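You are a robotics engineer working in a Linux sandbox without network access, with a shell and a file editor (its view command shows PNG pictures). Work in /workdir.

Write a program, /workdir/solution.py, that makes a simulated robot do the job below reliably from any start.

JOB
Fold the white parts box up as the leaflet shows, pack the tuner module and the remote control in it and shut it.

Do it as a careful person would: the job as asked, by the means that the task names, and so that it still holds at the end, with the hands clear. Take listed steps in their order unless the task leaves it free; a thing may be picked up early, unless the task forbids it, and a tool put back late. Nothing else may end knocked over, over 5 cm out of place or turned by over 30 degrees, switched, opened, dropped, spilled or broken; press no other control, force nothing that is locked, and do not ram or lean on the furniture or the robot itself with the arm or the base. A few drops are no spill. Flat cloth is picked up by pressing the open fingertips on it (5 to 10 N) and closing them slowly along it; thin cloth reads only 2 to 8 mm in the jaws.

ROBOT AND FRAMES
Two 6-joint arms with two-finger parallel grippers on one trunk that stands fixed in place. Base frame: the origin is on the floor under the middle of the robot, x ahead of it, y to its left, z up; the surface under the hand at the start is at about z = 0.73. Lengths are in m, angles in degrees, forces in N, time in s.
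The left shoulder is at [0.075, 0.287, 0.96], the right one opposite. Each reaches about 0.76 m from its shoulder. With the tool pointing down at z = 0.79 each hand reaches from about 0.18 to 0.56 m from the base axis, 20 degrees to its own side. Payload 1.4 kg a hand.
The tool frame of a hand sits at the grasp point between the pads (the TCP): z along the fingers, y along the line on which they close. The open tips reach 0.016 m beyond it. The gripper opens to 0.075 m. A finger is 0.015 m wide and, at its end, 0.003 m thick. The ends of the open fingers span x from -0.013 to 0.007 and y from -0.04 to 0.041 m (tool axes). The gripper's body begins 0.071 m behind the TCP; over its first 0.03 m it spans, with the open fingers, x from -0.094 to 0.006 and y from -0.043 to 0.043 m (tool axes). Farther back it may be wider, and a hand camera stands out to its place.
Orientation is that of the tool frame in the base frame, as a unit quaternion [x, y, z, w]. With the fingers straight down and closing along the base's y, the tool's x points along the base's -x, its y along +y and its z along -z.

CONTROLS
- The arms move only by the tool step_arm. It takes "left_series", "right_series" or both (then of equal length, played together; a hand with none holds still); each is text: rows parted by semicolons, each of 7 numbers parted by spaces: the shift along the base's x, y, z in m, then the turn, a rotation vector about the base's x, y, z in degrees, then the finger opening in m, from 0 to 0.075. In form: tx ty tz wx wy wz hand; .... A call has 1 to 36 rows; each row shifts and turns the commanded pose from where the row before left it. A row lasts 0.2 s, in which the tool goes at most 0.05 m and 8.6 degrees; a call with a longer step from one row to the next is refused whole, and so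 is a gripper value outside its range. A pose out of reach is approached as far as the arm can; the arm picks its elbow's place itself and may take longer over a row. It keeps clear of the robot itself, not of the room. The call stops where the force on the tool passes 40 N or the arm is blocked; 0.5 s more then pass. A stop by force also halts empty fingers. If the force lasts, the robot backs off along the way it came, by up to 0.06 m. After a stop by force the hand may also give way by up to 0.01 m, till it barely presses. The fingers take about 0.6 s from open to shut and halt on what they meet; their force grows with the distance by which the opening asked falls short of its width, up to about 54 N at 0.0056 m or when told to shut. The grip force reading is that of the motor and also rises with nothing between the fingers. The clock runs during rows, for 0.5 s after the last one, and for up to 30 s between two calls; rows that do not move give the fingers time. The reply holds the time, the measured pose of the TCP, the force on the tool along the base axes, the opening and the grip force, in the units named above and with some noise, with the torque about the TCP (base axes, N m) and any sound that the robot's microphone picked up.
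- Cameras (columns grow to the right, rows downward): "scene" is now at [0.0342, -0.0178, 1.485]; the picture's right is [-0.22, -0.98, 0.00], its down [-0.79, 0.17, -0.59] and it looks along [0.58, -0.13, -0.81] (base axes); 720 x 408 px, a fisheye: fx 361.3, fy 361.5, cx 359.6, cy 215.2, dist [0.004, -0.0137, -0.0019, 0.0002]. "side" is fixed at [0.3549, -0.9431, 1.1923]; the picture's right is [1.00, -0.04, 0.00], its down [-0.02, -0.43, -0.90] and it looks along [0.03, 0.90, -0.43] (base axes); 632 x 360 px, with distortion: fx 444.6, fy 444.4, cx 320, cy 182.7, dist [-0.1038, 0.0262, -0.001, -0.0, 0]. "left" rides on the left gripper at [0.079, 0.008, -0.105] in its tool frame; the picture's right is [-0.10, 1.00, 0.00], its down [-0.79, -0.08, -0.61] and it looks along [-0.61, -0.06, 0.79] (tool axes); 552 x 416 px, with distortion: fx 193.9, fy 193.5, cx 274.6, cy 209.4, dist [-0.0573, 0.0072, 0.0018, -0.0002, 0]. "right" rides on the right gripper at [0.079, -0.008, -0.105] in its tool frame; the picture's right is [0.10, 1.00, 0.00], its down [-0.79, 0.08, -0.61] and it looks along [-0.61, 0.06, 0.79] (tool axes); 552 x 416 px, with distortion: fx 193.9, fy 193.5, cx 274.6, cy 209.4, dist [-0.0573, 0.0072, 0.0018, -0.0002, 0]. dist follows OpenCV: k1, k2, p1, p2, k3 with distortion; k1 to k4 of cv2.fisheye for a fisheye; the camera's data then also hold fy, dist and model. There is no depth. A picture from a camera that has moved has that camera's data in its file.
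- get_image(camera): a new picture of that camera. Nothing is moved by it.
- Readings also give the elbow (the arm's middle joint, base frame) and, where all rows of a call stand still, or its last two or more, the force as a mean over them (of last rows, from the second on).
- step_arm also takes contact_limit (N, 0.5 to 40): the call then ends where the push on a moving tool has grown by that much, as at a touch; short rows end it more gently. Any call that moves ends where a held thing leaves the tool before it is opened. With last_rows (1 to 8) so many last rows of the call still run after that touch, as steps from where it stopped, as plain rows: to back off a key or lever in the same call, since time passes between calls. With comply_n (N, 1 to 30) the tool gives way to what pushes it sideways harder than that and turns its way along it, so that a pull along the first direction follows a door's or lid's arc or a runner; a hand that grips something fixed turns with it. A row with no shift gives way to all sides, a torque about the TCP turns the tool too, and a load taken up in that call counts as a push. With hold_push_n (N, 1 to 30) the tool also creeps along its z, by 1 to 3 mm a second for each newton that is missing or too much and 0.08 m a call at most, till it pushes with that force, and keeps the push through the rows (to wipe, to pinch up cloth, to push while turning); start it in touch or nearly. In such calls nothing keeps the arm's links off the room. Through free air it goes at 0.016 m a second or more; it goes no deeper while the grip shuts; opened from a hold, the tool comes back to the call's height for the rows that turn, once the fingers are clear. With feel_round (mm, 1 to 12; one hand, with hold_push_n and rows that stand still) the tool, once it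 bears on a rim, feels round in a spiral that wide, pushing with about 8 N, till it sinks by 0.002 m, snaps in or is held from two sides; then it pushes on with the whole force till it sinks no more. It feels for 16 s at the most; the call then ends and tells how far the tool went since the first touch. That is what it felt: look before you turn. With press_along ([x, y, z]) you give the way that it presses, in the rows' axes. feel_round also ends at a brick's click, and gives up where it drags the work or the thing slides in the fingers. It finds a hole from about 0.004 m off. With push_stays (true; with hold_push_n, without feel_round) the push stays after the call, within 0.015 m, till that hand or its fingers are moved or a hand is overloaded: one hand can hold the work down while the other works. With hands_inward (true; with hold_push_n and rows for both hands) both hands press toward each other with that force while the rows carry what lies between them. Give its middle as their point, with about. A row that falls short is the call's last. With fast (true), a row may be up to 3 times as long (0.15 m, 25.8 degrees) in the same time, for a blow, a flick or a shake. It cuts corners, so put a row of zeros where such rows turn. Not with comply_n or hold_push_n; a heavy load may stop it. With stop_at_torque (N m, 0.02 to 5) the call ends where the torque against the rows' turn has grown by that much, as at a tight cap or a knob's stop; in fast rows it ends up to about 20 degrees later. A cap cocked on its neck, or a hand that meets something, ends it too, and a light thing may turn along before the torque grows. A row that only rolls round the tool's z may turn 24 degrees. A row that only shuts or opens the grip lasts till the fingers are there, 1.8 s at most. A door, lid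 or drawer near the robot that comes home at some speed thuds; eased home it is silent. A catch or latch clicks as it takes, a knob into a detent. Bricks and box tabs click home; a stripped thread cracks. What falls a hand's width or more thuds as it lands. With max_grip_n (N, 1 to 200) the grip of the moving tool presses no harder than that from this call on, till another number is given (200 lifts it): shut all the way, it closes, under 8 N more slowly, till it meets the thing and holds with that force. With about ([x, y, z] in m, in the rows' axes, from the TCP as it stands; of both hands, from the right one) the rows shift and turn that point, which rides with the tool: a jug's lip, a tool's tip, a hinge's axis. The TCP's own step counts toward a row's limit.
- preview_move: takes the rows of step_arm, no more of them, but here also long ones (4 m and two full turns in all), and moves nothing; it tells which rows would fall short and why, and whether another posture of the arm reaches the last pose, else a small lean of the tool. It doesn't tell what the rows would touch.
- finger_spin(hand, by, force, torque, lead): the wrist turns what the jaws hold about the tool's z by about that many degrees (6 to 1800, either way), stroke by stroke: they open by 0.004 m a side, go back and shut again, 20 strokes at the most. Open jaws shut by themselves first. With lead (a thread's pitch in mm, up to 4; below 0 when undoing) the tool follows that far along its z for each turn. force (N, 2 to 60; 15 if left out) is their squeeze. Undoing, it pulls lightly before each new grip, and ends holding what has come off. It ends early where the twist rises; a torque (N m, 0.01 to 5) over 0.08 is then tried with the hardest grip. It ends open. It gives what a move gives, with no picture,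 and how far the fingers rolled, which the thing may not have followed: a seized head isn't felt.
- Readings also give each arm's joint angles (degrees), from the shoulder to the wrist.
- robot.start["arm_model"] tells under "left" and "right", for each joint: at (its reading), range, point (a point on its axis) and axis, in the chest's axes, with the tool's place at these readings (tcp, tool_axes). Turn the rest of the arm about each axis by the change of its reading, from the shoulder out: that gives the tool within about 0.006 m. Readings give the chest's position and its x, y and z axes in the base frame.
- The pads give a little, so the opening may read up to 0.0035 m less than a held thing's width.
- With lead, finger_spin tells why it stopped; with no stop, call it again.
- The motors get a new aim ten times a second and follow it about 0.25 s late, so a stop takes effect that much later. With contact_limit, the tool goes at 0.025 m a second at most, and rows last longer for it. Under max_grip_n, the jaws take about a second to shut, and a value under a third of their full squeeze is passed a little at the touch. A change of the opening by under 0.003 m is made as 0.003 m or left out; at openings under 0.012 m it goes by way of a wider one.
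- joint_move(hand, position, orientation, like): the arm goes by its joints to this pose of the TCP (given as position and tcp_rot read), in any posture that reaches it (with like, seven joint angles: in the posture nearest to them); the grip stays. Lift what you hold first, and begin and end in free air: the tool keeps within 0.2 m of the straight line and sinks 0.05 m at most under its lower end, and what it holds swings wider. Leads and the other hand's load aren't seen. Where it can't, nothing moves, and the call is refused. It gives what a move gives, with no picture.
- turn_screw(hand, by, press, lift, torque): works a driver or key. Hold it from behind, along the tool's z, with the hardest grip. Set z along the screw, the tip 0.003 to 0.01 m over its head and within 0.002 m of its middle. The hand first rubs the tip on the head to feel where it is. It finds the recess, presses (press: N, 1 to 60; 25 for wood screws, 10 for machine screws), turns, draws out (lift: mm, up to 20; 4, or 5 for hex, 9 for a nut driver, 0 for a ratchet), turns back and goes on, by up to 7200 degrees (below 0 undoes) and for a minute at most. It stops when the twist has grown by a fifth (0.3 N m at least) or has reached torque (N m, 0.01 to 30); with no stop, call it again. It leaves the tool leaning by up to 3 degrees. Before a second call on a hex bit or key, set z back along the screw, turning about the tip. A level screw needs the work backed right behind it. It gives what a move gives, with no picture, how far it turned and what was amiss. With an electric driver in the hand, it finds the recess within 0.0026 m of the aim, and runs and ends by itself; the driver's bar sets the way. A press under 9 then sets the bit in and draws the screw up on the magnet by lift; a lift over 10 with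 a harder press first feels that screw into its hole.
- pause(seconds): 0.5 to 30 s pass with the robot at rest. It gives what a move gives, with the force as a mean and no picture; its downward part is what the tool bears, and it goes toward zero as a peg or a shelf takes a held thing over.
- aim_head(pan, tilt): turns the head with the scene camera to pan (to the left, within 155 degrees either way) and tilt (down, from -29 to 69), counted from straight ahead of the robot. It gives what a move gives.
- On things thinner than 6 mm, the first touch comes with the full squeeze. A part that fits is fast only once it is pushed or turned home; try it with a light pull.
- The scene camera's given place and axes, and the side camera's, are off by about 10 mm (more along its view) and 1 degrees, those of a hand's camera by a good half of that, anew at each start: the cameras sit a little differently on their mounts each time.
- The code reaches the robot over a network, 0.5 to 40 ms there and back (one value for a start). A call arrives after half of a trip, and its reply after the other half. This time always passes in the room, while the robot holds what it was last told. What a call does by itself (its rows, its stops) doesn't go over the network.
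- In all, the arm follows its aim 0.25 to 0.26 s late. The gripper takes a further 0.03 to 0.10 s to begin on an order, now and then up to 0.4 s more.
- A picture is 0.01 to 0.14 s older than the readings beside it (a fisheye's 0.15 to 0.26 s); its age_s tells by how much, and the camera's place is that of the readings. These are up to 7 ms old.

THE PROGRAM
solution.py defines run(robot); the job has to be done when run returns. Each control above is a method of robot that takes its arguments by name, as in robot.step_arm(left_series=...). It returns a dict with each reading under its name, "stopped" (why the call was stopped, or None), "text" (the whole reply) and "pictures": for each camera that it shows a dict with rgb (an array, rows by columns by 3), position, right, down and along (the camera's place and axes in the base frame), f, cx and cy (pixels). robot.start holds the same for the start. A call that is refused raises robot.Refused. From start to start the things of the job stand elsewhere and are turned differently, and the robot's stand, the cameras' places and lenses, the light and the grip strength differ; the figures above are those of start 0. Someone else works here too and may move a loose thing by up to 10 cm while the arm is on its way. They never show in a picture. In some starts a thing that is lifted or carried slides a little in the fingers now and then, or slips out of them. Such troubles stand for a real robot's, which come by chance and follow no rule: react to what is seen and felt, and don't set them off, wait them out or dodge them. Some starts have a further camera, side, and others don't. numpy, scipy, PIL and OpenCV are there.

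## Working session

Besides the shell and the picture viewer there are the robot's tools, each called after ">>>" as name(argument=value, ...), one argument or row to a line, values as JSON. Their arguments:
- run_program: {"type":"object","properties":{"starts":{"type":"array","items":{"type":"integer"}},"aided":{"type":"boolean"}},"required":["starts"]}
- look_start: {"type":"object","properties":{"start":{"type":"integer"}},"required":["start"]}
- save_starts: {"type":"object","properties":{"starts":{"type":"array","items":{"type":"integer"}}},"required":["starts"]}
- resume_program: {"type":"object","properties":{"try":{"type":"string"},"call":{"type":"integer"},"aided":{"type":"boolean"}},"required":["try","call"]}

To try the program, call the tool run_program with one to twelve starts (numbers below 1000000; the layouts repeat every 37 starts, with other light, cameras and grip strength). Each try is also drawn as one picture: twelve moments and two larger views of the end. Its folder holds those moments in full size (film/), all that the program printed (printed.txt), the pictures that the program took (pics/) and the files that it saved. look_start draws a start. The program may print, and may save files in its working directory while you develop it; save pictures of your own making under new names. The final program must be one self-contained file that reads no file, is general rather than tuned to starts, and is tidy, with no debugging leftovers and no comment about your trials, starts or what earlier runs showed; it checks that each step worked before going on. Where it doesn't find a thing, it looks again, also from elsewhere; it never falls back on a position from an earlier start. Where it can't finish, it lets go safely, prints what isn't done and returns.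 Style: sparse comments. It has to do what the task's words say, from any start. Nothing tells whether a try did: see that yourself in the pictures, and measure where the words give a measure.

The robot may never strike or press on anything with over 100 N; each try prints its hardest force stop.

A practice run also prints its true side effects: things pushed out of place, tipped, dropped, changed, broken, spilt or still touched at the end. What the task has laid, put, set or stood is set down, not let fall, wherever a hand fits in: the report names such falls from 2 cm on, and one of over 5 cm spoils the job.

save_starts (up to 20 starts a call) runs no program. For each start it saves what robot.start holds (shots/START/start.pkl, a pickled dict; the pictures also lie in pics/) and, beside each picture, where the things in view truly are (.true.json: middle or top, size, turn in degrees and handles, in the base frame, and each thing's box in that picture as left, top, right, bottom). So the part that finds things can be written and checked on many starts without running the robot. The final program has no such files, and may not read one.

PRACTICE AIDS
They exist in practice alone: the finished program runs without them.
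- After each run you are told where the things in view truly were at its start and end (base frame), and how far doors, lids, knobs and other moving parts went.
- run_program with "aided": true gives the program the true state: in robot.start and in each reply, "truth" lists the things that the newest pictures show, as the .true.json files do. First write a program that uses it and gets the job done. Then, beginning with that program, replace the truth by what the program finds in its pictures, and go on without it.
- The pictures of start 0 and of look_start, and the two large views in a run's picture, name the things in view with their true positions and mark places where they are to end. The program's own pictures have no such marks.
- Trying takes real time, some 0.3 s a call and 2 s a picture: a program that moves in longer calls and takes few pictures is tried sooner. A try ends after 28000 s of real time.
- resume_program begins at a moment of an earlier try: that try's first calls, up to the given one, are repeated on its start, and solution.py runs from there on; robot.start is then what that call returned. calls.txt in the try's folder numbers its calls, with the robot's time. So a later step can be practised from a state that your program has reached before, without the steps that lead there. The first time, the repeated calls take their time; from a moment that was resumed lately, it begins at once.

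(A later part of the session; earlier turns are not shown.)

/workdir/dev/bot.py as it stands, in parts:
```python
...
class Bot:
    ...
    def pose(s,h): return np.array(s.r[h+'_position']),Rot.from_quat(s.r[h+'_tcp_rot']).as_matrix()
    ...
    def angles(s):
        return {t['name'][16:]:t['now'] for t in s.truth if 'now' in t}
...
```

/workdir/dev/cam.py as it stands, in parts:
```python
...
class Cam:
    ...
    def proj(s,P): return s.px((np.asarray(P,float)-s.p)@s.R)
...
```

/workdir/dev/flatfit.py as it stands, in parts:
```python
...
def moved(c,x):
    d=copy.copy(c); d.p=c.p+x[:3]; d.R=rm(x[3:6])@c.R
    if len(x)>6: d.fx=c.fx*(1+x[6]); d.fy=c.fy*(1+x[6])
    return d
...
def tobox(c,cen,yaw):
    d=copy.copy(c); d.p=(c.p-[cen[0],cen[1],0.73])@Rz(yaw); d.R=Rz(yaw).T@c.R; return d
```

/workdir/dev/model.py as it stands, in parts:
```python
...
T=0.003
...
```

View /workdir/view/m.png

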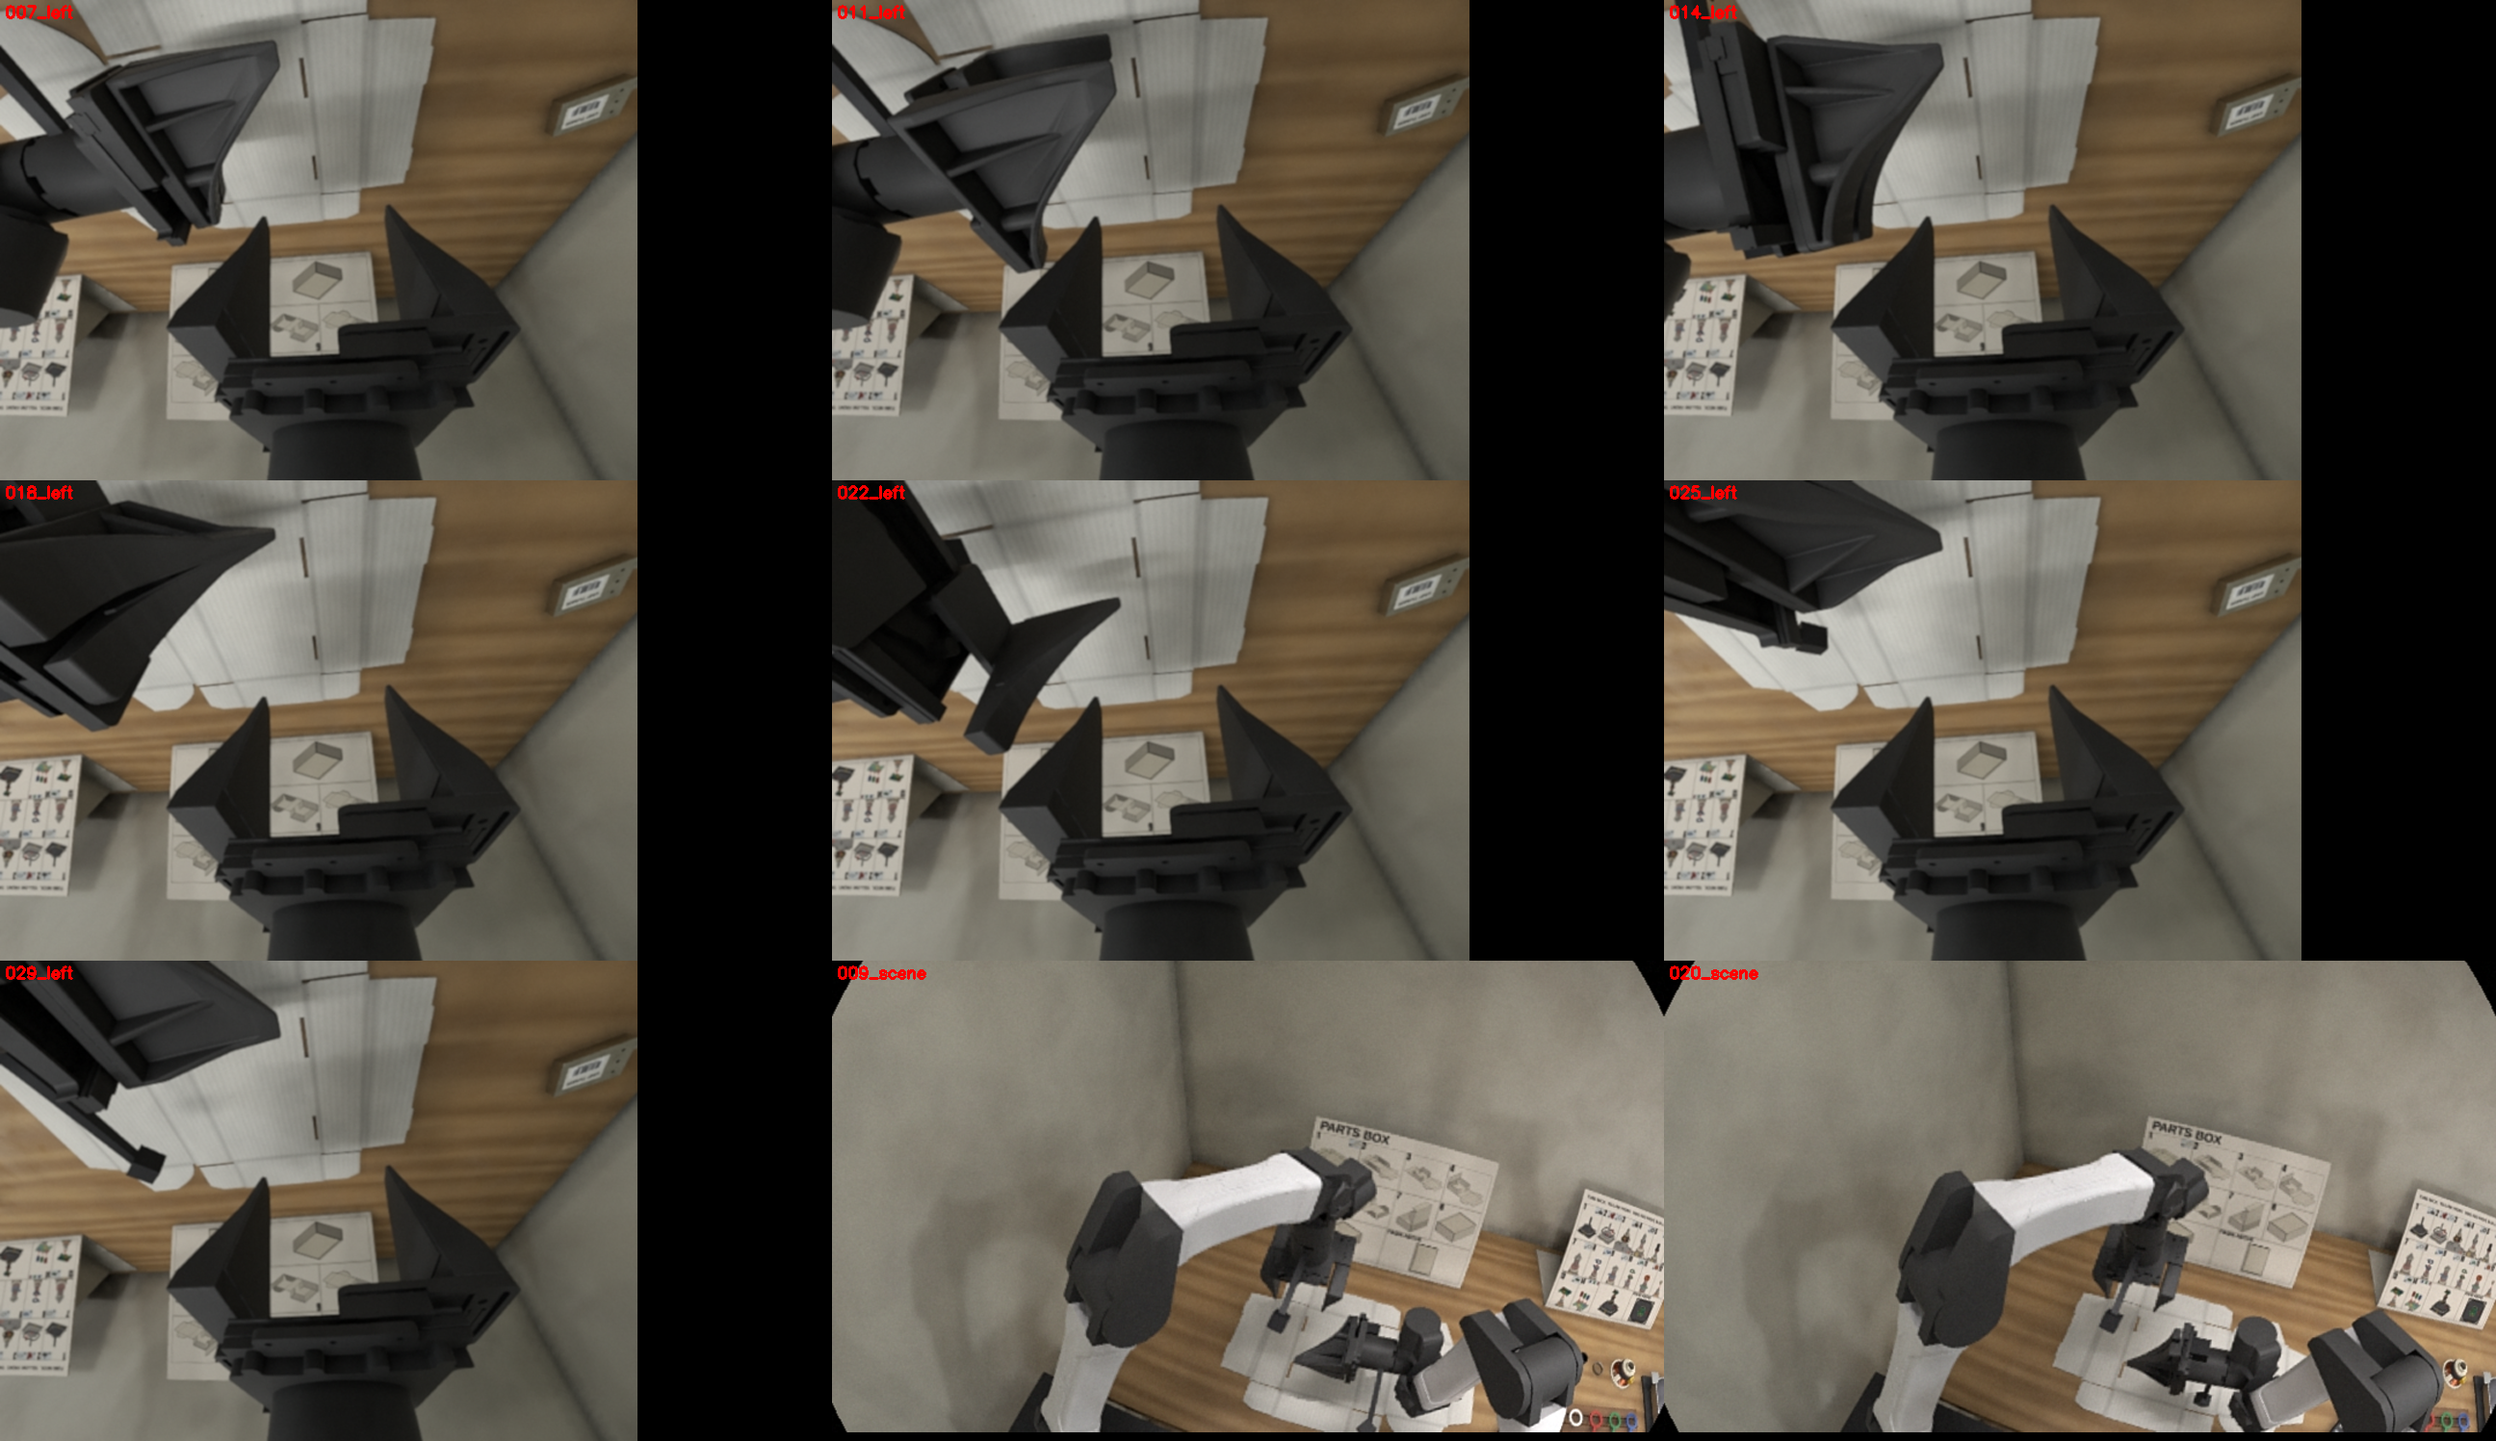

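```bash
cd /workdir; ls runs/005_start21/*.pkl | tr '\n' ' '; python3 - <<'E'
import sys; sys.path.insert(0,'/workdir/dev')
from flatfit import *
outs=[]
for n,ax in (('01_left',0),('05_left',0),('08_left',1)):
    d=pickle.load(open(f'runs/005_start21/p_{n}.pkl','rb')); c=Cam(d['pic'])
    p=np.array(d['r']['right_position']); R=Rot.from_quat(d['r']['right_tcp_rot']).as_matrix()
    print((c.p-p)@R)
    Z,X=np.meshgrid(np.arange(-0.12,0.03,0.0003),np.arange(0.03,-0.11,-0.0003) if ax==0 else np.arange(0.07,-0.07,-0.0003))
    P=np.stack([X,0*X,Z],-1) if ax==0 else np.stack([0*X-0.005,X,Z],-1)
    uv=c.proj(P@R.T+p).astype(np.float32)
    im=cv2.remap(np.ascontiguousarray(c.rgb[:,:,::-1]),uv[...,0],uv[...,1],cv2.INTER_CUBIC)
    im=(255*(im/255.)**0.6).astype(np.uint8)
    for k in range(0,500,67): 
        k=int(round(k/67*0.02/0.0003)); im[:,k:k+1]=(0,0,255)
    for k in range(0,7): 
        k=int(round((0.01+k*0.02)/0.0003)); im[k:k+1]=(0,0,255)
    outs.append(im)
cv2.imwrite('view/a.png',np.hstack(outs))
E
```

```text
runs/005_start21/p_01_left.pkl runs/005_start21/p_02_side.pkl runs/005_start21/p_03_scene.pkl runs/005_start21/p_04_left.pkl runs/005_start21/p_05_left.pkl runs/005_start21/p_06_side.pkl runs/005_start21/p_07_scene.pkl runs/005_start21/p_08_left.pkl runs/005_start21/p_09_side.pkl runs/005_start21/p_10_scene.pkl runs/005_start21/p_11_left.pkl runs/005_start21/p_12_left.pkl runs/005_start21/p_13_side.pkl runs/005_start21/p_14_scene.pkl runs/005_start21/p_15_left.pkl runs/005_start21/p_16_side.pkl runs/005_start21/p_17_scene.pkl [0.0078 0.1426 0.031 ]
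[-0.0955  0.1125  0.0297]
[-0.1484  0.0112  0.029 ]
```

View /workdir/view/a.png

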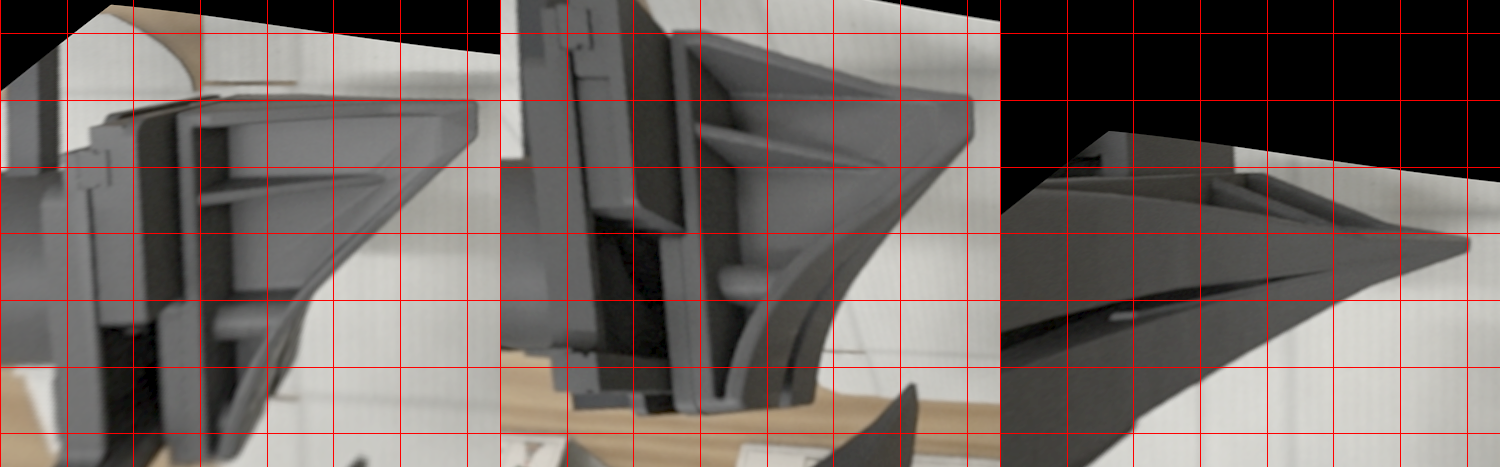

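```bash
cd /workdir; python3 - <<'E'
import sys; sys.path.insert(0,'/workdir/dev')
from flatfit import *
outs=[]
for f in ('runs/004_start3/p_11_left.pkl','runs/004_start3/p_14_left.pkl','runs/004_start3/p_19_right.pkl'):
    d=pickle.load(open(f,'rb')); c=Cam(d['pic']); h=d['cam']
    p=np.array(d['r'][h+'_position']); R=Rot.from_quat(d['r'][h+'_tcp_rot']).as_matrix(); g=d['r'][h+'_grip_width']
    im=cv2.resize(np.ascontiguousarray(c.rgb[170:260,180:370,::-1]),None,fx=5,fy=5,interpolation=cv2.INTER_CUBIC)
    im=(255*(im/255.)**0.6).astype(np.uint8)
    for s in(1,-1):
        for q in ([0.007,s*g/2,0.016],[-0.005,s*g/2,0.016],[0.007,s*(g/2+0.003),0.016],[0.007,s*g/2,0],[0.007,s*g/2,-0.02],[-0.025,s*g/2,-0.004]):
            u=(c.proj(R@q+p)-[180,170]+0.5)*5; cv2.circle(im,tuple(int(a) for a in u),3,(0,0,255),-1)
    outs.append(im)
cv2.imwrite('view/a.png',np.vstack(outs))
E
```

```text
(no output)
```

View /workdir/view/a.png

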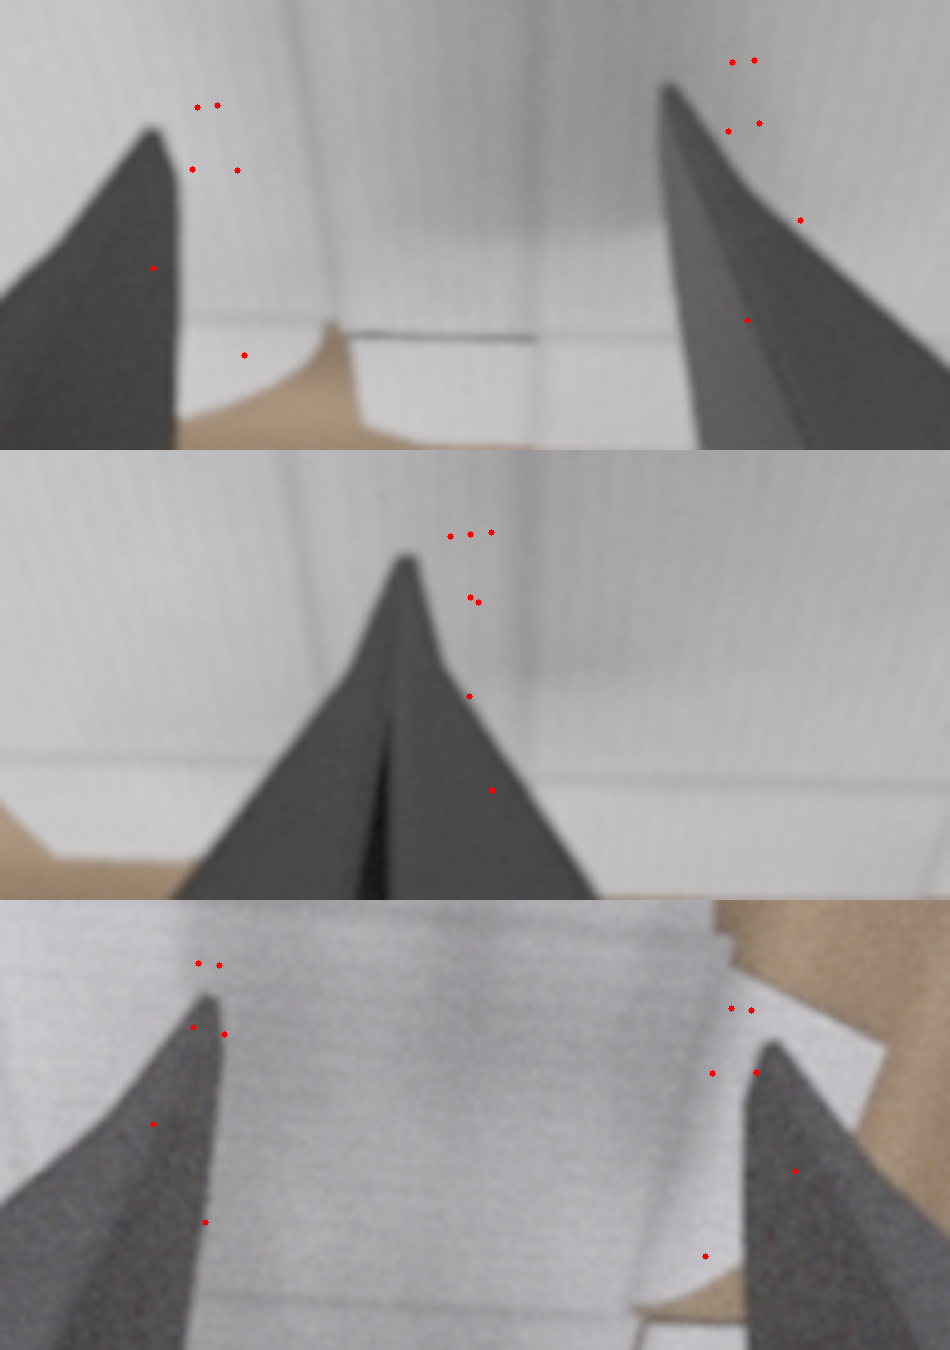

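```bash
cd /workdir; cat > dev/mount.py <<'E'
from flatfit import *
FP=dict(xa=5.0,za=14.0,t0=1.5,t1=4.5,z1=-8.0,t2=15.0,z2=-42.0,xe=-5.0,xf=-40.0,zf=-20.0,x2=5.0,y0=0.0,yf=0.0)
def finger(g,F=FP):
    P,Q=[],[]
    for s in(1,-1):
        y=g*500+F['y0']
        k=np.array([[F['x2'],y+F['t2'],F['z2']],[F['xa'],y+F['t1'],F['z1']],[F['xa'],y+F['t0'],F['za']],[F['xa'],y,F['za']],[F['xe'],y,F['za']],[F['xf'],y+F['yf'],F['zf']]])*[1,s,1]/1000
        for a,b,ts in zip(k,k[1:],(np.linspace(0.1,.9,12),np.linspace(.15,.85,10),[.5,.5,.5],[.35,.5,.65],np.linspace(.1,.9,12))):
            for t in ts: P.append(a+(b-a)*t); Q.append(s*(b-a))
    return np.array(P),np.array(Q)
def normals(c,P,Q):
    u=c.proj(P); t=c.proj(P+Q*0.01)-u; t/=np.linalg.norm(t,axis=1)[:,None]; return u,np.c_[-t[:,1],t[:,0]]
def nominal(pic,h):
    c=Cam(pic); s=1 if h=='left' else -1
    c.p=np.array([0.0794,s*0.0078,-0.1049]); M=np.array([[-0.1*s,0.995,0.0],[-0.787,-0.079*s,-0.612],[-0.609,-0.06*s,0.791]]).T
    u,_,v=np.linalg.svd(M); c.R=u@v; return c
def fedges(c,I,P,Q,rng):
    u,m=normals(c,P,Q); s=np.arange(-rng-1,rng+1.01,0.5); xy=u[:,None]+m[:,None]*s[None,:,None]
    V=map_coordinates(I,[xy[...,1],xy[...,0]],order=1,mode='nearest'); g=V[:,2:]-V[:,:-2]
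    i=np.clip(g.argmax(1),1,g.shape[1]-2); r=np.arange(len(P)); y0,y1,y2=g[r,i-1],g[r,i],g[r,i+1]
    off=s[1:-1][i]+0.5*np.clip(0.5*(y0-y2)/np.minimum(y0-2*y1+y2,-1e-6),-1,1)
    return y1>6,u+m*off[:,None],m
SG=np.array([.006]*3+[0.55]*3)
def mountfit(pic,h,g,F=FP):
    c0=nominal(pic,h); I=cv2.GaussianBlur(c0.rgb.astype(np.float32).mean(2),(0,0),0.7); L=np.log(cv2.GaussianBlur(I,(0,0),1.2)+5)
    P,Q=finger(g,F); u,m=normals(c0,P,Q)
    D=np.stack(np.meshgrid(np.arange(-18,18.1,1.5),np.arange(-18,18.1,1.5),np.arange(-27,27.1,3)),-1).reshape(-1,3)/1000
    U=c0.px(((P-c0.p)@c0.R)[None]-D[:,None]); f=lambda U:map_coordinates(L,[U[...,1],U[...,0]],order=1,mode='nearest')
    sc=np.clip(f(U+2.5*m)-f(U-2.5*m),-0.3,0.6).mean(1); x=np.r_[c0.R@D[sc.argmax()],0,0,0]
    for rng in(3,2,2):
        ok,tgt,m=fedges(moved(c0,x),I,P,Q,rng)
        r=least_squares(lambda x:np.r_[((moved(c0,x).proj(P[ok])-tgt[ok])*m[ok]).sum(1),x/SG*0.5],x,loss='cauchy',f_scale=0.5,x_scale=SG); x=r.x
    return moved(c0,x),x,ok,tgt,m,r.fun[:-6],c0
E
time python3 - <<'E'
import sys; sys.path.insert(0,'/workdir/dev')
from mount import *
D=[]
for s in range(37):
    d=pickle.load(open(f'shots/{s}/start.pkl','rb'))
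    for h in H: D.append((s,h,d['pictures'][h],0.075))
for h in H:
    Ms=[Rot.from_quat(d[h+'_tcp_rot']).as_matrix().T@Cam(d['pictures'][h]).R for d in [pickle.load(open(f'shots/{s}/start.pkl','rb')) for s in range(37)]]
    print(np.mean(Ms,0).T)
F=dict(FP); keys=['xa','za','t0','t1','z1','t2','xe','xf','x2','yf']
for it in range(4):
    Hs=np.eye(len(keys))*0.02; bs=np.zeros(len(keys)); X=[]; E=[]
    for s,h,pic,g in D:
        c,x,ok,tgt,m,e,c0=mountfit(pic,h,g,F); X.append(x); E.append((np.abs(e)<0.7).sum())
        if E[-1]<45: continue
        P=finger(g,F)[0][ok]; m=m[ok]; w=1/np.sqrt(1+(e/0.5)**2)
        Jc=np.array([((moved(c0,x+np.eye(6)[k]*1e-5).proj(P)-c.proj(P))*m).sum(1)/1e-5 for k in range(6)]).T*w[:,None]
        Jg=np.array([((c.proj(finger(g,{**F,k:F[k]+0.01})[0][ok])-c.proj(P))*m).sum(1)/0.01 for k in keys]).T*w[:,None]
        Jc=np.vstack([Jc,np.diag(0.5/SG)]); Jg=np.vstack([Jg,np.zeros((6,len(keys)))]); ee=np.r_[e*w,x/SG*0.5]
        Q,_=np.linalg.qr(Jc); Jg=Jg-Q@(Q.T@Jg); Hs+=Jg.T@Jg; bs-=Jg.T@ee
    d=np.linalg.solve(Hs,bs)
    for k,v in zip(keys,d): F[k]=float(round(F[k]+v,2))
    X=np.array(X); E=np.array(E); print(F,X[E>45].mean(0),X[E>45].std(0),np.sort(E)[:12])
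print(X[E>45][:,:3].__matmul__(c0.R).std(0))
E
```

```text
[[-0.0974  0.9952  0.0002]
 [-0.787  -0.0769 -0.6121]
 [-0.6092 -0.0598  0.7908]]
[[ 0.0975  0.9952  0.    ]
 [-0.787   0.0771 -0.6121]
 [-0.6091  0.0597  0.7908]]
{'xa': 6.08, 'za': 14.74, 't0': 2.48, 't1': 6.9, 'z1': -11.09, 't2': 17.87, 'z2': -42.0, 'xe': -6.58, 'xf': -33.85, 'zf': -20.0, 'x2': 7.33, 'y0': 0.0, 'yf': 0.53} [-0.0075  0.0003 -0.0027 -0.1612  2.3943 -0.1083] [0.0044 0.003  0.0064 0.3787 0.49   0.5558] [50 51 51 52 52 52 52 53 53 53 54 54]
{'xa': 6.17, 'za': 14.5, 't0': 2.71, 't1': 7.45, 'z1': -12.26, 't2': 18.66, 'z2': -42.0, 'xe': -6.12, 'xf': -34.36, 'zf': -20.0, 'x2': 7.24, 'y0': 0.0, 'yf': 0.76} [-0.001   0.0004 -0.     -0.1677  0.3247 -0.0653] [0.0047 0.0033 0.0064 0.2917 0.3239 0.3803] [67 69 72 72 73 74 75 75 76 76 76 76]
{'xa': 6.16, 'za': 14.45, 't0': 2.74, 't1': 7.48, 'z1': -12.32, 't2': 18.79, 'z2': -42.0, 'xe': -6.11, 'xf': -34.47, 'zf': -20.0, 'x2': 7.13, 'y0': 0.0, 'yf': 0.78} [-0.      0.0004 -0.     -0.1629  0.0238 -0.0514] [0.0048 0.0034 0.0064 0.2866 0.3313 0.3697] [70 72 72 72 74 74 75 76 76 77 77 77]
{'xa': 6.15, 'za': 14.46, 't0': 2.74, 't1': 7.48, 'z1': -12.32, 't2': 18.78, 'z2': -42.0, 'xe': -6.12, 'xf': -34.49, 'zf': -20.0, 'x2': 7.14, 'y0': 0.0, 'yf': 0.78} [ 0.      0.0004 -0.     -0.1633  0.0147 -0.0518] [0.0048 0.0034 0.0064 0.2832 0.337  0.3712] [70 71 72 73 74 74 75 76 76 77 77 77]
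[0.0034 0.0031 0.0073]
real	0m53.758s
user	0m46.163s
sys	0m4.493s
```

```bash
cd /workdir; sed -i "s/^FP=.*/FP={'xa': 6.15, 'za': 14.46, 't0': 2.74, 't1': 7.48, 'z1': -12.32, 't2': 18.78, 'z2': -42.0, 'xe': -6.12, 'xf': -34.49, 'zf': -20.0, 'x2': 7.14, 'y0': 0.0, 'yf': 0.78}/; s/M=np.array(\[\[-0.1\*s.*/M=np.array([[-0.0975*s,0.9952,0.0],[-0.787,-0.077*s,-0.6121],[-0.6092,-0.0598*s,0.7908]]).T/" dev/mount.py
cat > dev/ex.py <<'E'
from mount import *
import os
class Ex(Bot):
    def __init__(s,robot,state=None):
        super().__init__(robot); s.mount={}; s.dp={h:np.zeros(3) for h in H}; s.dR={h:np.eye(3) for h in H}; s.ang={}
        if state: s.__dict__.update(pickle.load(open(state,'rb')))
        else:
            for h in H:
                c=mountfit(robot.start['pictures'][h],h,0.075)[0]; s.mount[h]=(c.p,c.R)
            s.cen,s.yaw=np.array([*s.box()[0][:2],0.73]),s.box()[1]
    def save(s,name='state'): pickle.dump({k:getattr(s,k) for k in('mount','dp','dR','cen','yaw','cmd','g','ang')},open(name+'.pkl','wb'))
    def W(s,x,y,z=0): return s.cen+Rz(s.yaw)@np.array([x,y,z])/1000
    def true(s,h):
        p,R=s.pose(h); return p+s.dp[h],s.dR[h]@R
    def fix(s,h):
        c=s.pic(h); p,R=s.true(h); mp,mR=s.mount[h]; c.p=p+R@mp; c.R=R@mR
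        c1,x,ok,tgt,m,e=fit(tobox(c,s.cen,s.yaw))
        Rt=Rz(s.yaw)@c1.R@mR.T; pt=s.cen+Rz(s.yaw)@c1.p-Rt@mp; p,R=s.pose(h)
        s.dp[h]=pt-p; s.dR[h]=Rt@R.T
        print('fix',h,(np.abs(e)<0.7).sum(),'dp',(s.dp[h]*1000).round(1),'dR',rv(s.dR[h]).round(1),'q',s.r[h+'_joint angles'])
    def to(s,h,p,R,tip=(0,0,0),settle=1,**kw):
        Rc=s.dR[h].T@R; pc=np.array(p)-R@tip-s.dp[h]
        ok=s.go(h,pc,Rc,**kw)
        for k in range(settle):
            p1,R1=s.pose(h); ok=s.go(h,s.cmd[h][0]+pc-p1,Rc@R1.T@s.cmd[h][1])
        return ok
    def tip(s,h,tip):
        p,R=s.true(h); return ((p+R@tip-s.cen)@Rz(s.yaw)*1000).round(1)
    def show(s,h,tip,tag=''):
        s.ang.update({k:v for k,v in s.angles().items()})
        print(tag,h,'tip',s.tip(h,tip),'lag',((s.cmd[h][0]-s.pose(h)[0])*1000).round(1),'F',s.r[h+'_force'],'g',s.r[h+'_grip_width'],{k:v for k,v in s.angles().items() if abs(v)>0.5},s.box())
E
cat > solution.py <<'E'
import sys; sys.path.insert(0,'/workdir/dev')
from ex import *
def run(robot):
    b=Ex(robot)
    R=Rx(15)@DOWN; t0=np.array([0,0,0.015])
    b.to('left',b.W(30,-215,100),DOWN)
    b.to('right',b.W(30,-30,80),R,t0,g=0); b.fix('right')
    b.to('right',b.W(30,-30,20),R,t0); b.fix('right'); b.show('right',t0)
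    for k in range(10):
        b.by('right',[0,0,-0.004]); b.show('right',t0)
    b.fix('right')
    R=Rx(-30)@DOWN; t1=np.array([0,0.0375,0.015])
    b.to('left',b.W(0,-210,60),R,t1); b.fix('left')
    b.to('left',b.W(0,-205,12),R,t1); b.fix('left'); b.show('left',t1)
    for k in range(6):
        b.by('left',[0,0,-0.003]); b.show('left',t1)
    b.fix('left')
    for k in range(10):
        b.by('left',[0,-0.003,0]); b.show('left',t1)
    b.fix('left'); b.pic('side')
    for k in range(12):
        b.by('left',[0,-0.001,0.004]); b.show('left',t1)
    b.pic('left'); b.pic('side'); b.save()
E
```

```text
(no output)
```

>>> run_program(
  starts=[21],
  aided=true,
)

```text
start 21: the program ran to its end; ended at 40 s after 58 calls; force stops 0; side effects: parts box is still touched; picture: runs/006_start21/film.png
truly, at the start (base frame, m): white parts box middle [0.43, -0.006, 0.731], turned 179.0 degrees; tuner module middle [0.43, 0.393, 0.738], turned -161.0 degrees; white parts box inside top [0.43, -0.008, 0.733], turned 179.0 degrees; remote control middle [0.33, -0.397, 0.738], turned 53.0 degrees; white parts box wall top middle [0.432, 0.127, 0.731], turned to -0.0 degrees (shut 90.0, open 0.0); white parts box inner wall middle [0.432, 0.159, 0.731], turned to -0.0 degrees (shut 90.0, open 0.0); white parts box front wall middle [0.431, 0.095, 0.731], turned to -0.0 degrees (shut 90.0, open 0.0); white parts box right front ear middle [0.306, 0.093, 0.731], turned to -0.0 degrees (shut 90.0, open 0.0); white parts box right back ear middle [0.304, -0.102, 0.731], turned to 0.0 degrees (shut 90.0, open 0.0); white parts box right lid wing middle [0.314, -0.204, 0.731], turned to 0.0 degrees (shut 90.0, open 0.0); white parts box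 right side middle [0.304, -0.005, 0.731], turned to -0.0 degrees (shut 90.0, open 0.0); white parts box back wall middle [0.429, -0.107, 0.731], turned to -0.0 degrees (shut 90.0, open 0.0); white parts box lid middle [0.428, -0.202, 0.731], turned to -0.0 degrees (shut 90.0, open 0.0); white parts box left front ear middle [0.557, 0.09, 0.731], turned to -0.0 degrees (shut 90.0, open 0.0); white parts box lid flap middle [0.427, -0.293, 0.731], turned to -0.0 degrees (shut 90.0, open 0.0); white parts box left side middle [0.556, -0.007, 0.731], turned to 0.0 degrees (shut 90.0, open 0.0)
truly, at the end (base frame, m): white parts box middle [0.43, -0.006, 0.731], turned 179.0 degrees; tuner module middle [0.43, 0.393, 0.738], turned -161.0 degrees; white parts box inside top [0.43, -0.008, 0.733], turned 179.0 degrees; remote control middle [0.33, -0.397, 0.738], turned 53.0 degrees; white parts box inner wall middle [0.432, 0.159, 0.732], turned to 0.7 degrees (shut 90.0, open 0.0); white parts box wall top middle [0.432, 0.127, 0.732], turned to 0.5 degrees (shut 90.0, open 0.0); white parts box front wall middle [0.431, 0.095, 0.731], turned to -0.0 degrees (shut 90.0, open 0.0); white parts box right side middle [0.304, -0.005, 0.731], turned to 0.0 degrees (shut 90.0, open 0.0); white parts box right front ear middle [0.306, 0.093, 0.732], turned to 0.0 degrees (shut 90.0, open 0.0); white parts box back wall middle [0.429, -0.107, 0.731], turned to 0.0 degrees (shut 90.0, open 0.0); white parts box left front ear middle [0.557, 0.09, 0.732], turned to 0.0 degrees (shut 90.0, open 0.0); white parts box right back ear middle [0.303, -0.102, 0.732], turned to 0.0 degrees (shut 90.0, open 0.0); white parts box left side middle [0.556, -0.008, 0.732], turned to 0.0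 degrees (shut 90.0, open 0.0); white parts box left back ear middle [0.554, -0.105, 0.732], turned to 0.0 degrees (shut 90.0, open 0.0); white parts box lid middle [0.428, -0.202, 0.732], turned to -0.0 degrees (shut 90.0, open 0.0); white parts box right lid wing middle [0.314, -0.204, 0.731], turned to 0.0 degrees (shut 90.0, open 0.0)
truly, parts that move: white parts box wall top turns from 90 (shut) to 0 (open) degrees: -0 at the start, -0 to 3.5 on the way, 0.5 at the end; white parts box inner wall turns from 90 (shut) to 0 (open) degrees: -0 at the start, -0 to 3.1 on the way, 0.7 at the end; white parts box front wall turns from 90 (shut) to 0 (open) degrees: -0 at the start, -0.1 to 4.6 on the way, -0 at the end; white parts box right front ear turns from 90 (shut) to 0 (open) degrees: -0 at the start, -0 to -0 on the way, 0 at the end; white parts box right back ear turns from 90 (shut) to 0 (open) degrees: 0 at the start, 0 to 0 on the way, 0 at the end; white parts box right lid wing turns from 90 (shut) to 0 (open) degrees: 0 at the start, 0 to 0 on the way, 0 at the end; white parts box right side turns from 90 (shut) to 0 (open) degrees: -0 at the start, -0 to -0 on the way, 0 at the end; white parts box back wall turns from 90 (shut) to 0 (open) degrees: -0 at the start, -0 to -0 on the way, 0 at the end
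[0.43, -0.006, 0.731], 179.0, 0)
 left tip [   3.2 -206.5    2.2] lag [ -2.1 -15.4 -12.3] F [-3.1, 6.7, 7.3] g 0.075 {} ([0.43, -0.006, 0.731], 179.0, 0)
 left tip [   3.2 -206.3    2.1] lag [ -2.2 -17.9 -12. ] F [-4.1, 8.3, 8.9] g 0.075 {} ([0.43, -0.006, 0.731], 179.0, 0)
 left tip [   3.2 -206.     2.2] lag [ -2.3 -20.4 -11.9] F [-1.8, 7.8, 9.9] g 0.075 {} ([0.43, -0.006, 0.731], 179.0, 0)
 left tip [   3.2 -205.7    2.1] lag [ -2.4 -23.  -11.7] F [-5.2, 9.8, 10.9] g 0.075 {} ([0.43, -0.006, 0.731], 179.0, 0)
 left tip [   2.9 -205.7    2.1] lag [ -2.7 -25.5 -11.3] F [-4.2, 8.7, 9.8] g 0.075 {} ([0.43, -0.006, 0.731], 179.0, 0)
 left tip [   3.  -205.3    2.1] lag [ -2.8 -28.  -11.1] F [-2.9, 9.2, 9.8] g 0.075 {} ([0.43, -0.006, 0.731], 179.0, 0)
fix left 151 dp [ 1.2  3.9 -0.5] dR [ 0.8 -1.1 -0.2] q [7.0, 48.4, 0.0, 92.7, 36.4, 62.9, 11.6]
 left tip [   3.3 -206.9    2.3] lag [ -2.4 -28.5  -7. ] F [0.4, 9.6, 7.7] g 0.075 {} ([0.43, -0.006, 0.731], 179.0, 0)
 left tip [   0.5 -194.     3. ] lag [ -3.6 -16.8  -4. ] F [-0.3, 3.5, 5.1] g 0.075 {} ([0.43, -0.006, 0.731], 179.0, 0)
 left tip [   0.5 -193.8    3. ] lag [ -3.6 -17.6  -0. ] F [-0.5, 4.7, 2.5] g 0.075 {} ([0.43, -0.006, 0.731], 179.0, 0)
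 left tip [   0.6 -193.7    3.2] lag [ -3.5 -18.5   3.8] F [1.3, 4.9, 1.1] g 0.075 {} ([0.43, -0.006, 0.731], 179.0, 0)
 left tip [   0.5 -193.6    3.5] lag [ -3.6 -19.4   7.5] F [2.2, 5.7, -1.6] g 0.075 {} ([0.43, -0.006, 0.731], 179.0, 0)
 left tip [   0.5 -193.5    3.3] lag [ -3.6 -20.3  11.7] F [0.6, 5.1, -1.4] g 0.075 {} ([0.43, -0.006, 0.731], 179.0, 0)
 left tip [   0.6 -193.5    4.2] lag [ -3.5 -21.3  14.8] F [1.4, 6.0, -4.0] g 0.075 {} ([0.43, -0.006, 0.731], 179.0, 0)
 left tip [   0.7 -193.5    7.3] lag [ -3.4 -22.2  15.8] F [1.4, 5.6, -3.3] g 0.075 {'front wall': 1.6} ([0.43, -0.006, 0.731], 179.0, 0)
 left tip [   0.5 -192.9   11.1] lag [ -3.5 -22.6  16. ] F [0.8, 5.3, -3.1] g 0.075 {'inner wall': 1.0, 'wall top': 1.2, 'front wall': 2.6} ([0.43, -0.006, 0.731], 179.0, 0)
 left tip [   0.9 -192.7   16.3] lag [ -3.  -23.3  14.9] F [-3.1, 6.2, -0.6] g 0.075 {'inner wall': 2.1, 'wall top': 2.4, 'front wall': 3.9} ([0.43, -0.006, 0.731], 179.0, 0)
 left tip [   0.9 -191.9   19.8] lag [ -3.1 -23.4  15.5] F [1.0, 6.4, -3.0] g 0.075 {'inner wall': 3.1, 'wall top': 3.5, 'front wall': 4.6} ([0.43, -0.006, 0.731], 179.0, 0)
 left tip [   1.3 -189.    24.2] lag [ -2.9 -21.8  14.9] F [2.5, 2.0, -2.4] g 0.075 {'inner wall': 0.7} ([0.43, -0.006, 0.731], 179.0, 0)
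```

```bash
cd /workdir; cat $(ls -d runs/* | tail -1)/printed.txt | cut -c1-200
```

```text
fix right 155 dp [ 3.3 -8.3 -4.6] dR [-3.   1.2 -1.2] q [35.7, 49.8, 0.0, 70.9, 50.3, 77.7, 36.7]
fix right 126 dp [ 3.7 -8.4 -5.1] dR [-3.1  1.2 -1.2] q [36.5, 53.2, 0.0, 78.3, 36.9, 76.4, 36.4]
 right tip [ 30.5 -30.4  19.2] lag [-6.8  0.9 -5.7] F [-0.3, -0.9, 2.4] g 0.0 {} ([0.43, -0.006, 0.731], 179.0, 0)
 right tip [ 30.8 -31.   17. ] lag [-6.5  0.3 -7.5] F [0.0, -0.2, 1.4] g 0.0 {} ([0.43, -0.006, 0.731], 179.0, 0)
 right tip [ 32.6 -31.2  12.6] lag [-4.8  0.1 -7.1] F [0.3, -0.5, 1.8] g 0.0 {} ([0.43, -0.006, 0.731], 179.0, 0)
 right tip [ 32.5 -31.2   8.6] lag [-4.8  0.1 -7.1] F [-0.1, 0.1, 2.9] g 0.0 {} ([0.43, -0.006, 0.731], 179.0, 0)
 right tip [ 33.1 -31.9   4.9] lag [-4.3 -0.6 -7.4] F [0.0, 0.8, 1.8] g 0.0 {} ([0.43, -0.006, 0.731], 179.0, 0)
 right tip [ 32.8 -31.9   3.3] lag [-4.6 -0.6 -9.8] F [0.1, -0.8, 4.0] g 0.0 {} ([0.43, -0.006, 0.731], 179.0, 0)
 right tip [ 32.9 -32.    3.1] lag [ -4.5  -0.7 -13.6] F [-1.0, -1.5, 4.4] g 0.0 {} ([0.43, -0.006, 0.731], 179.0, 0)
 right tip [ 33.  -32.1   2.8] lag [ -4.4  -0.8 -17.3] F [-2.1, -2.6, 6.2] g 0.0 {} ([0.43, -0.006, 0.731], 179.0, 0)
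 right tip [ 33.  -32.1   2.2] lag [ -4.4  -0.8 -20.7] F [-4.7, -5.0, 7.4] g 0.0 {} ([0.43, -0.006, 0.731], 179.0, 0)
 right tip [ 33.1 -32.1   2. ] lag [ -4.3  -0.8 -24.5] F [-3.9, -4.5, 9.4] g 0.0 {} ([0.43, -0.006, 0.731], 179.0, 0)
 right tip [ 33.1 -31.9   1.3] lag [ -4.4  -0.5 -27.8] F [-3.7, -4.2, 12.4] g 0.0 {} ([0.43, -0.006, 0.731], 179.0, 0)
fix right 110 dp [ 3.9 -8.6 -3.2] dR [-3.   1.1 -1.2] q [36.6, 55.2, 0.0, 79.1, 34.0, 75.7, 36.5]
fix left 177 dp [ 0.7 -0.1 -0.9] dR [ 0.7 -1.  -0.7] q [5.2, 41.2, 0.0, 90.8, 44.8, 60.1, 6.1]
fix left 174 dp [ 1.2  2.2 -0.7] dR [ 0.6 -1.2 -0.5] q [5.5, 47.0, 0.0, 93.2, 37.0, 59.6, 7.3]
 left tip [  -0.3 -208.    11.3] lag [-3.9 -2.3 -4.1] F [1.0, 0.0, 2.5] g 0.075 {} ([0.43, -0.006, 0.731], 179.0, 0)
 left tip [   0.7 -207.9    7.6] lag [-2.9 -2.2 -3.4] F [-6.7, 0.9, 2.1] g 0.075 {} ([0.43, -0.006, 0.731], 179.0, 0)
 left tip [   3.4 -208.3    3.7] lag [-0.7 -2.6 -2.5] F [-1.8, -0.4, 1.9] g 0.075 {} ([0.43, -0.006, 0.731], 179.0, 0)
 left tip [   3.1 -208.2    2.2] lag [-1.  -2.5 -4. ] F [-2.2, 0.6, 3.3] g 0.0749 {} ([0.43, -0.006, 0.731], 179.0, 0)
 left tip [   3.  -208.3    2.1] lag [-1.1 -2.6 -6.9] F [-3.2, 1.5, 5.1] g 0.0749 {} ([0.43, -0.006, 0.731], 179.0, 0)
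 left tip [   3.1 -208.2    2. ] lag [-1.  -2.5 -9.8] F [-2.3, 1.8, 4.6] g 0.0749 {} ([0.43, -0.006, 0.731], 179.0, 0)
 left tip [   3.1 -208.2    1.8] lag [ -1.   -2.5 -12.6] F [-3.9, 1.7, 7.0] g 0.0749 {} ([0.43, -0.006, 0.731], 179.0, 0)
fix left 173 dp [ 1.1  2.2 -0.4] dR [ 0.6 -1.1 -0.4] q [5.5, 48.4, 0.0, 93.2, 36.4, 59.6, 7.4]
 left tip [   3.  -207.7    2.4] lag [ -1.3  -5.  -12.9] F [0.4, 3.2, 5.5] g 0.075 {} ([0.43, -0.006, 0.731], 179.0, 0)
 left tip [   3.  -207.2    2.3] lag [ -1.6  -7.5 -12.8] F [-4.3, 2.8, 6.7] g 0.075 {} ([0.43, -0.006, 0.731], 179.0, 0)
 left tip [   3.  -206.9    2.4] lag [ -1.8 -10.2 -12.8] F [-3.9, 4.5, 6.4] g 0.075 {} ([0.43, -0.006, 0.731], 179.0, 0)
 left tip [   3.2 -206.8    2.1] lag [ -1.9 -12.9 -12.4] F [-3.0, 4.5, 7.2] g 0.075 {} ([0.43, -0.006, 0.731], 179.0, 0)
 left tip [   3.2 -206.5    2.2] lag [ -2.1 -15.4 -12.3] F [-3.1, 6.7, 7.3] g 0.075 {} ([0.43, -0.006, 0.731], 179.0, 0)
 left tip [   3.2 -206.3    2.1] lag [ -2.2 -17.9 -12. ] F [-4.1, 8.3, 8.9] g 0.075 {} ([0.43, -0.006, 0.731], 179.0, 0)
 left tip [   3.2 -206.     2.2] lag [ -2.3 -20.4 -11.9] F [-1.8, 7.8, 9.9] g 0.075 {} ([0.43, -0.006, 0.731], 179.0, 0)
 left tip [   3.2 -205.7    2.1] lag [ -2.4 -23.  -11.7] F [-5.2, 9.8, 10.9] g 0.075 {} ([0.43, -0.006, 0.731], 179.0, 0)
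 left tip [   2.9 -205.7    2.1] lag [ -2.7 -25.5 -11.3] F [-4.2, 8.7, 9.8] g 0.075 {} ([0.43, -0.006, 0.731], 179.0, 0)
 left tip [   3.  -205.3    2.1] lag [ -2.8 -28.  -11.1] F [-2.9, 9.2, 9.8] g 0.075 {} ([0.43, -0.006, 0.731], 179.0, 0)
fix left 151 dp [ 1.2  3.9 -0.5] dR [ 0.8 -1.1 -0.2] q [7.0, 48.4, 0.0, 92.7, 36.4, 62.9, 11.6]
 left tip [   3.3 -206.9    2.3] lag [ -2.4 -28.5  -7. ] F [0.4, 9.6, 7.7] g 0.075 {} ([0.43, -0.006, 0.731], 179.0, 0)
 left tip [   0.5 -194.     3. ] lag [ -3.6 -16.8  -4. ] F [-0.3, 3.5, 5.1] g 0.075 {} ([0.43, -0.006, 0.731], 179.0, 0)
 left tip [   0.5 -193.8    3. ] lag [ -3.6 -17.6  -0. ] F [-0.5, 4.7, 2.5] g 0.075 {} ([0.43, -0.006, 0.731], 179.0, 0)
 left tip [   0.6 -193.7    3.2] lag [ -3.5 -18.5   3.8] F [1.3, 4.9, 1.1] g 0.075 {} ([0.43, -0.006, 0.731], 179.0, 0)
 left tip [   0.5 -193.6    3.5] lag [ -3.6 -19.4   7.5] F [2.2, 5.7, -1.6] g 0.075 {} ([0.43, -0.006, 0.731], 179.0, 0)
 left tip [   0.5 -193.5    3.3] lag [ -3.6 -20.3  11.7] F [0.6, 5.1, -1.4] g 0.075 {} ([0.43, -0.006, 0.731], 179.0, 0)
 left tip [   0.6 -193.5    4.2] lag [ -3.5 -21.3  14.8] F [1.4, 6.0, -4.0] g 0.075 {} ([0.43, -0.006, 0.731], 179.0, 0)
 left tip [   0.7 -193.5    7.3] lag [ -3.4 -22.2  15.8] F [1.4, 5.6, -3.3] g 0.075 {'front wall': 1.6} ([0.43, -0.006, 0.731], 179.0, 0)
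 left tip [   0.5 -192.9   11.1] lag [ -3.5 -22.6  16. ] F [0.8, 5.3, -3.1] g 0.075 {'inner wall': 1.0, 'wall top': 1.2, 'front wall': 2.6} ([0.43, -0.006, 0.731], 179.0, 0)
 left tip [   0.9 -192.7   16.3] lag [ -3.  -23.3  14.9] F [-3.1, 6.2, -0.6] g 0.075 {'inner wall': 2.1, 'wall top': 2.4, 'front wall': 3.9} ([0.43, -0.006, 0.731], 179.0, 0)
 left tip [   0.9 -191.9   19.8] lag [ -3.1 -23.4  15.5] F [1.0, 6.4, -3.0] g 0.075 {'inner wall': 3.1, 'wall top': 3.5, 'front wall': 4.6} ([0.43, -0.006, 0.731], 179.0, 0)
 left tip [   1.3 -189.    24.2] lag [ -2.9 -21.8  14.9] F [2.5, 2.0, -2.4] g 0.075 {'inner wall': 0.7} ([0.43, -0.006, 0.731], 179.0, 0)
```

```bash
cd /workdir; python3 - <<'E'
import sys; sys.path.insert(0,'/workdir/dev')
from flatfit import *
outs=[]
for s in range(37):
    d=pickle.load(open(f'shots/{s}/start.pkl','rb')); c=Cam(d['pictures']['scene'])
    Y,X=np.meshgrid(np.arange(0.7,-0.7,-0.004),np.arange(0.9,0.0,-0.004))
    uv=c.proj(np.stack([X,Y,0*X+0.73],-1)).astype(np.float32)
    im=cv2.remap(np.ascontiguousarray(c.rgb[:,:,::-1]),uv[...,0],uv[...,1],cv2.INTER_LINEAR)
    for x in(0.2,0.4,0.6): im[int((0.9-x)/0.004),::3]=(0,0,255)
    im[::3,175]=(0,0,255)
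    cv2.putText(im,str(s),(5,18),0,0.6,(0,255,255),2); outs.append(im)
outs=outs[:36]
cv2.imwrite('view/a.png',np.vstack([np.hstack(outs[i:i+6]) for i in range(0,36,6)]))
E
```

```text
(no output)
```

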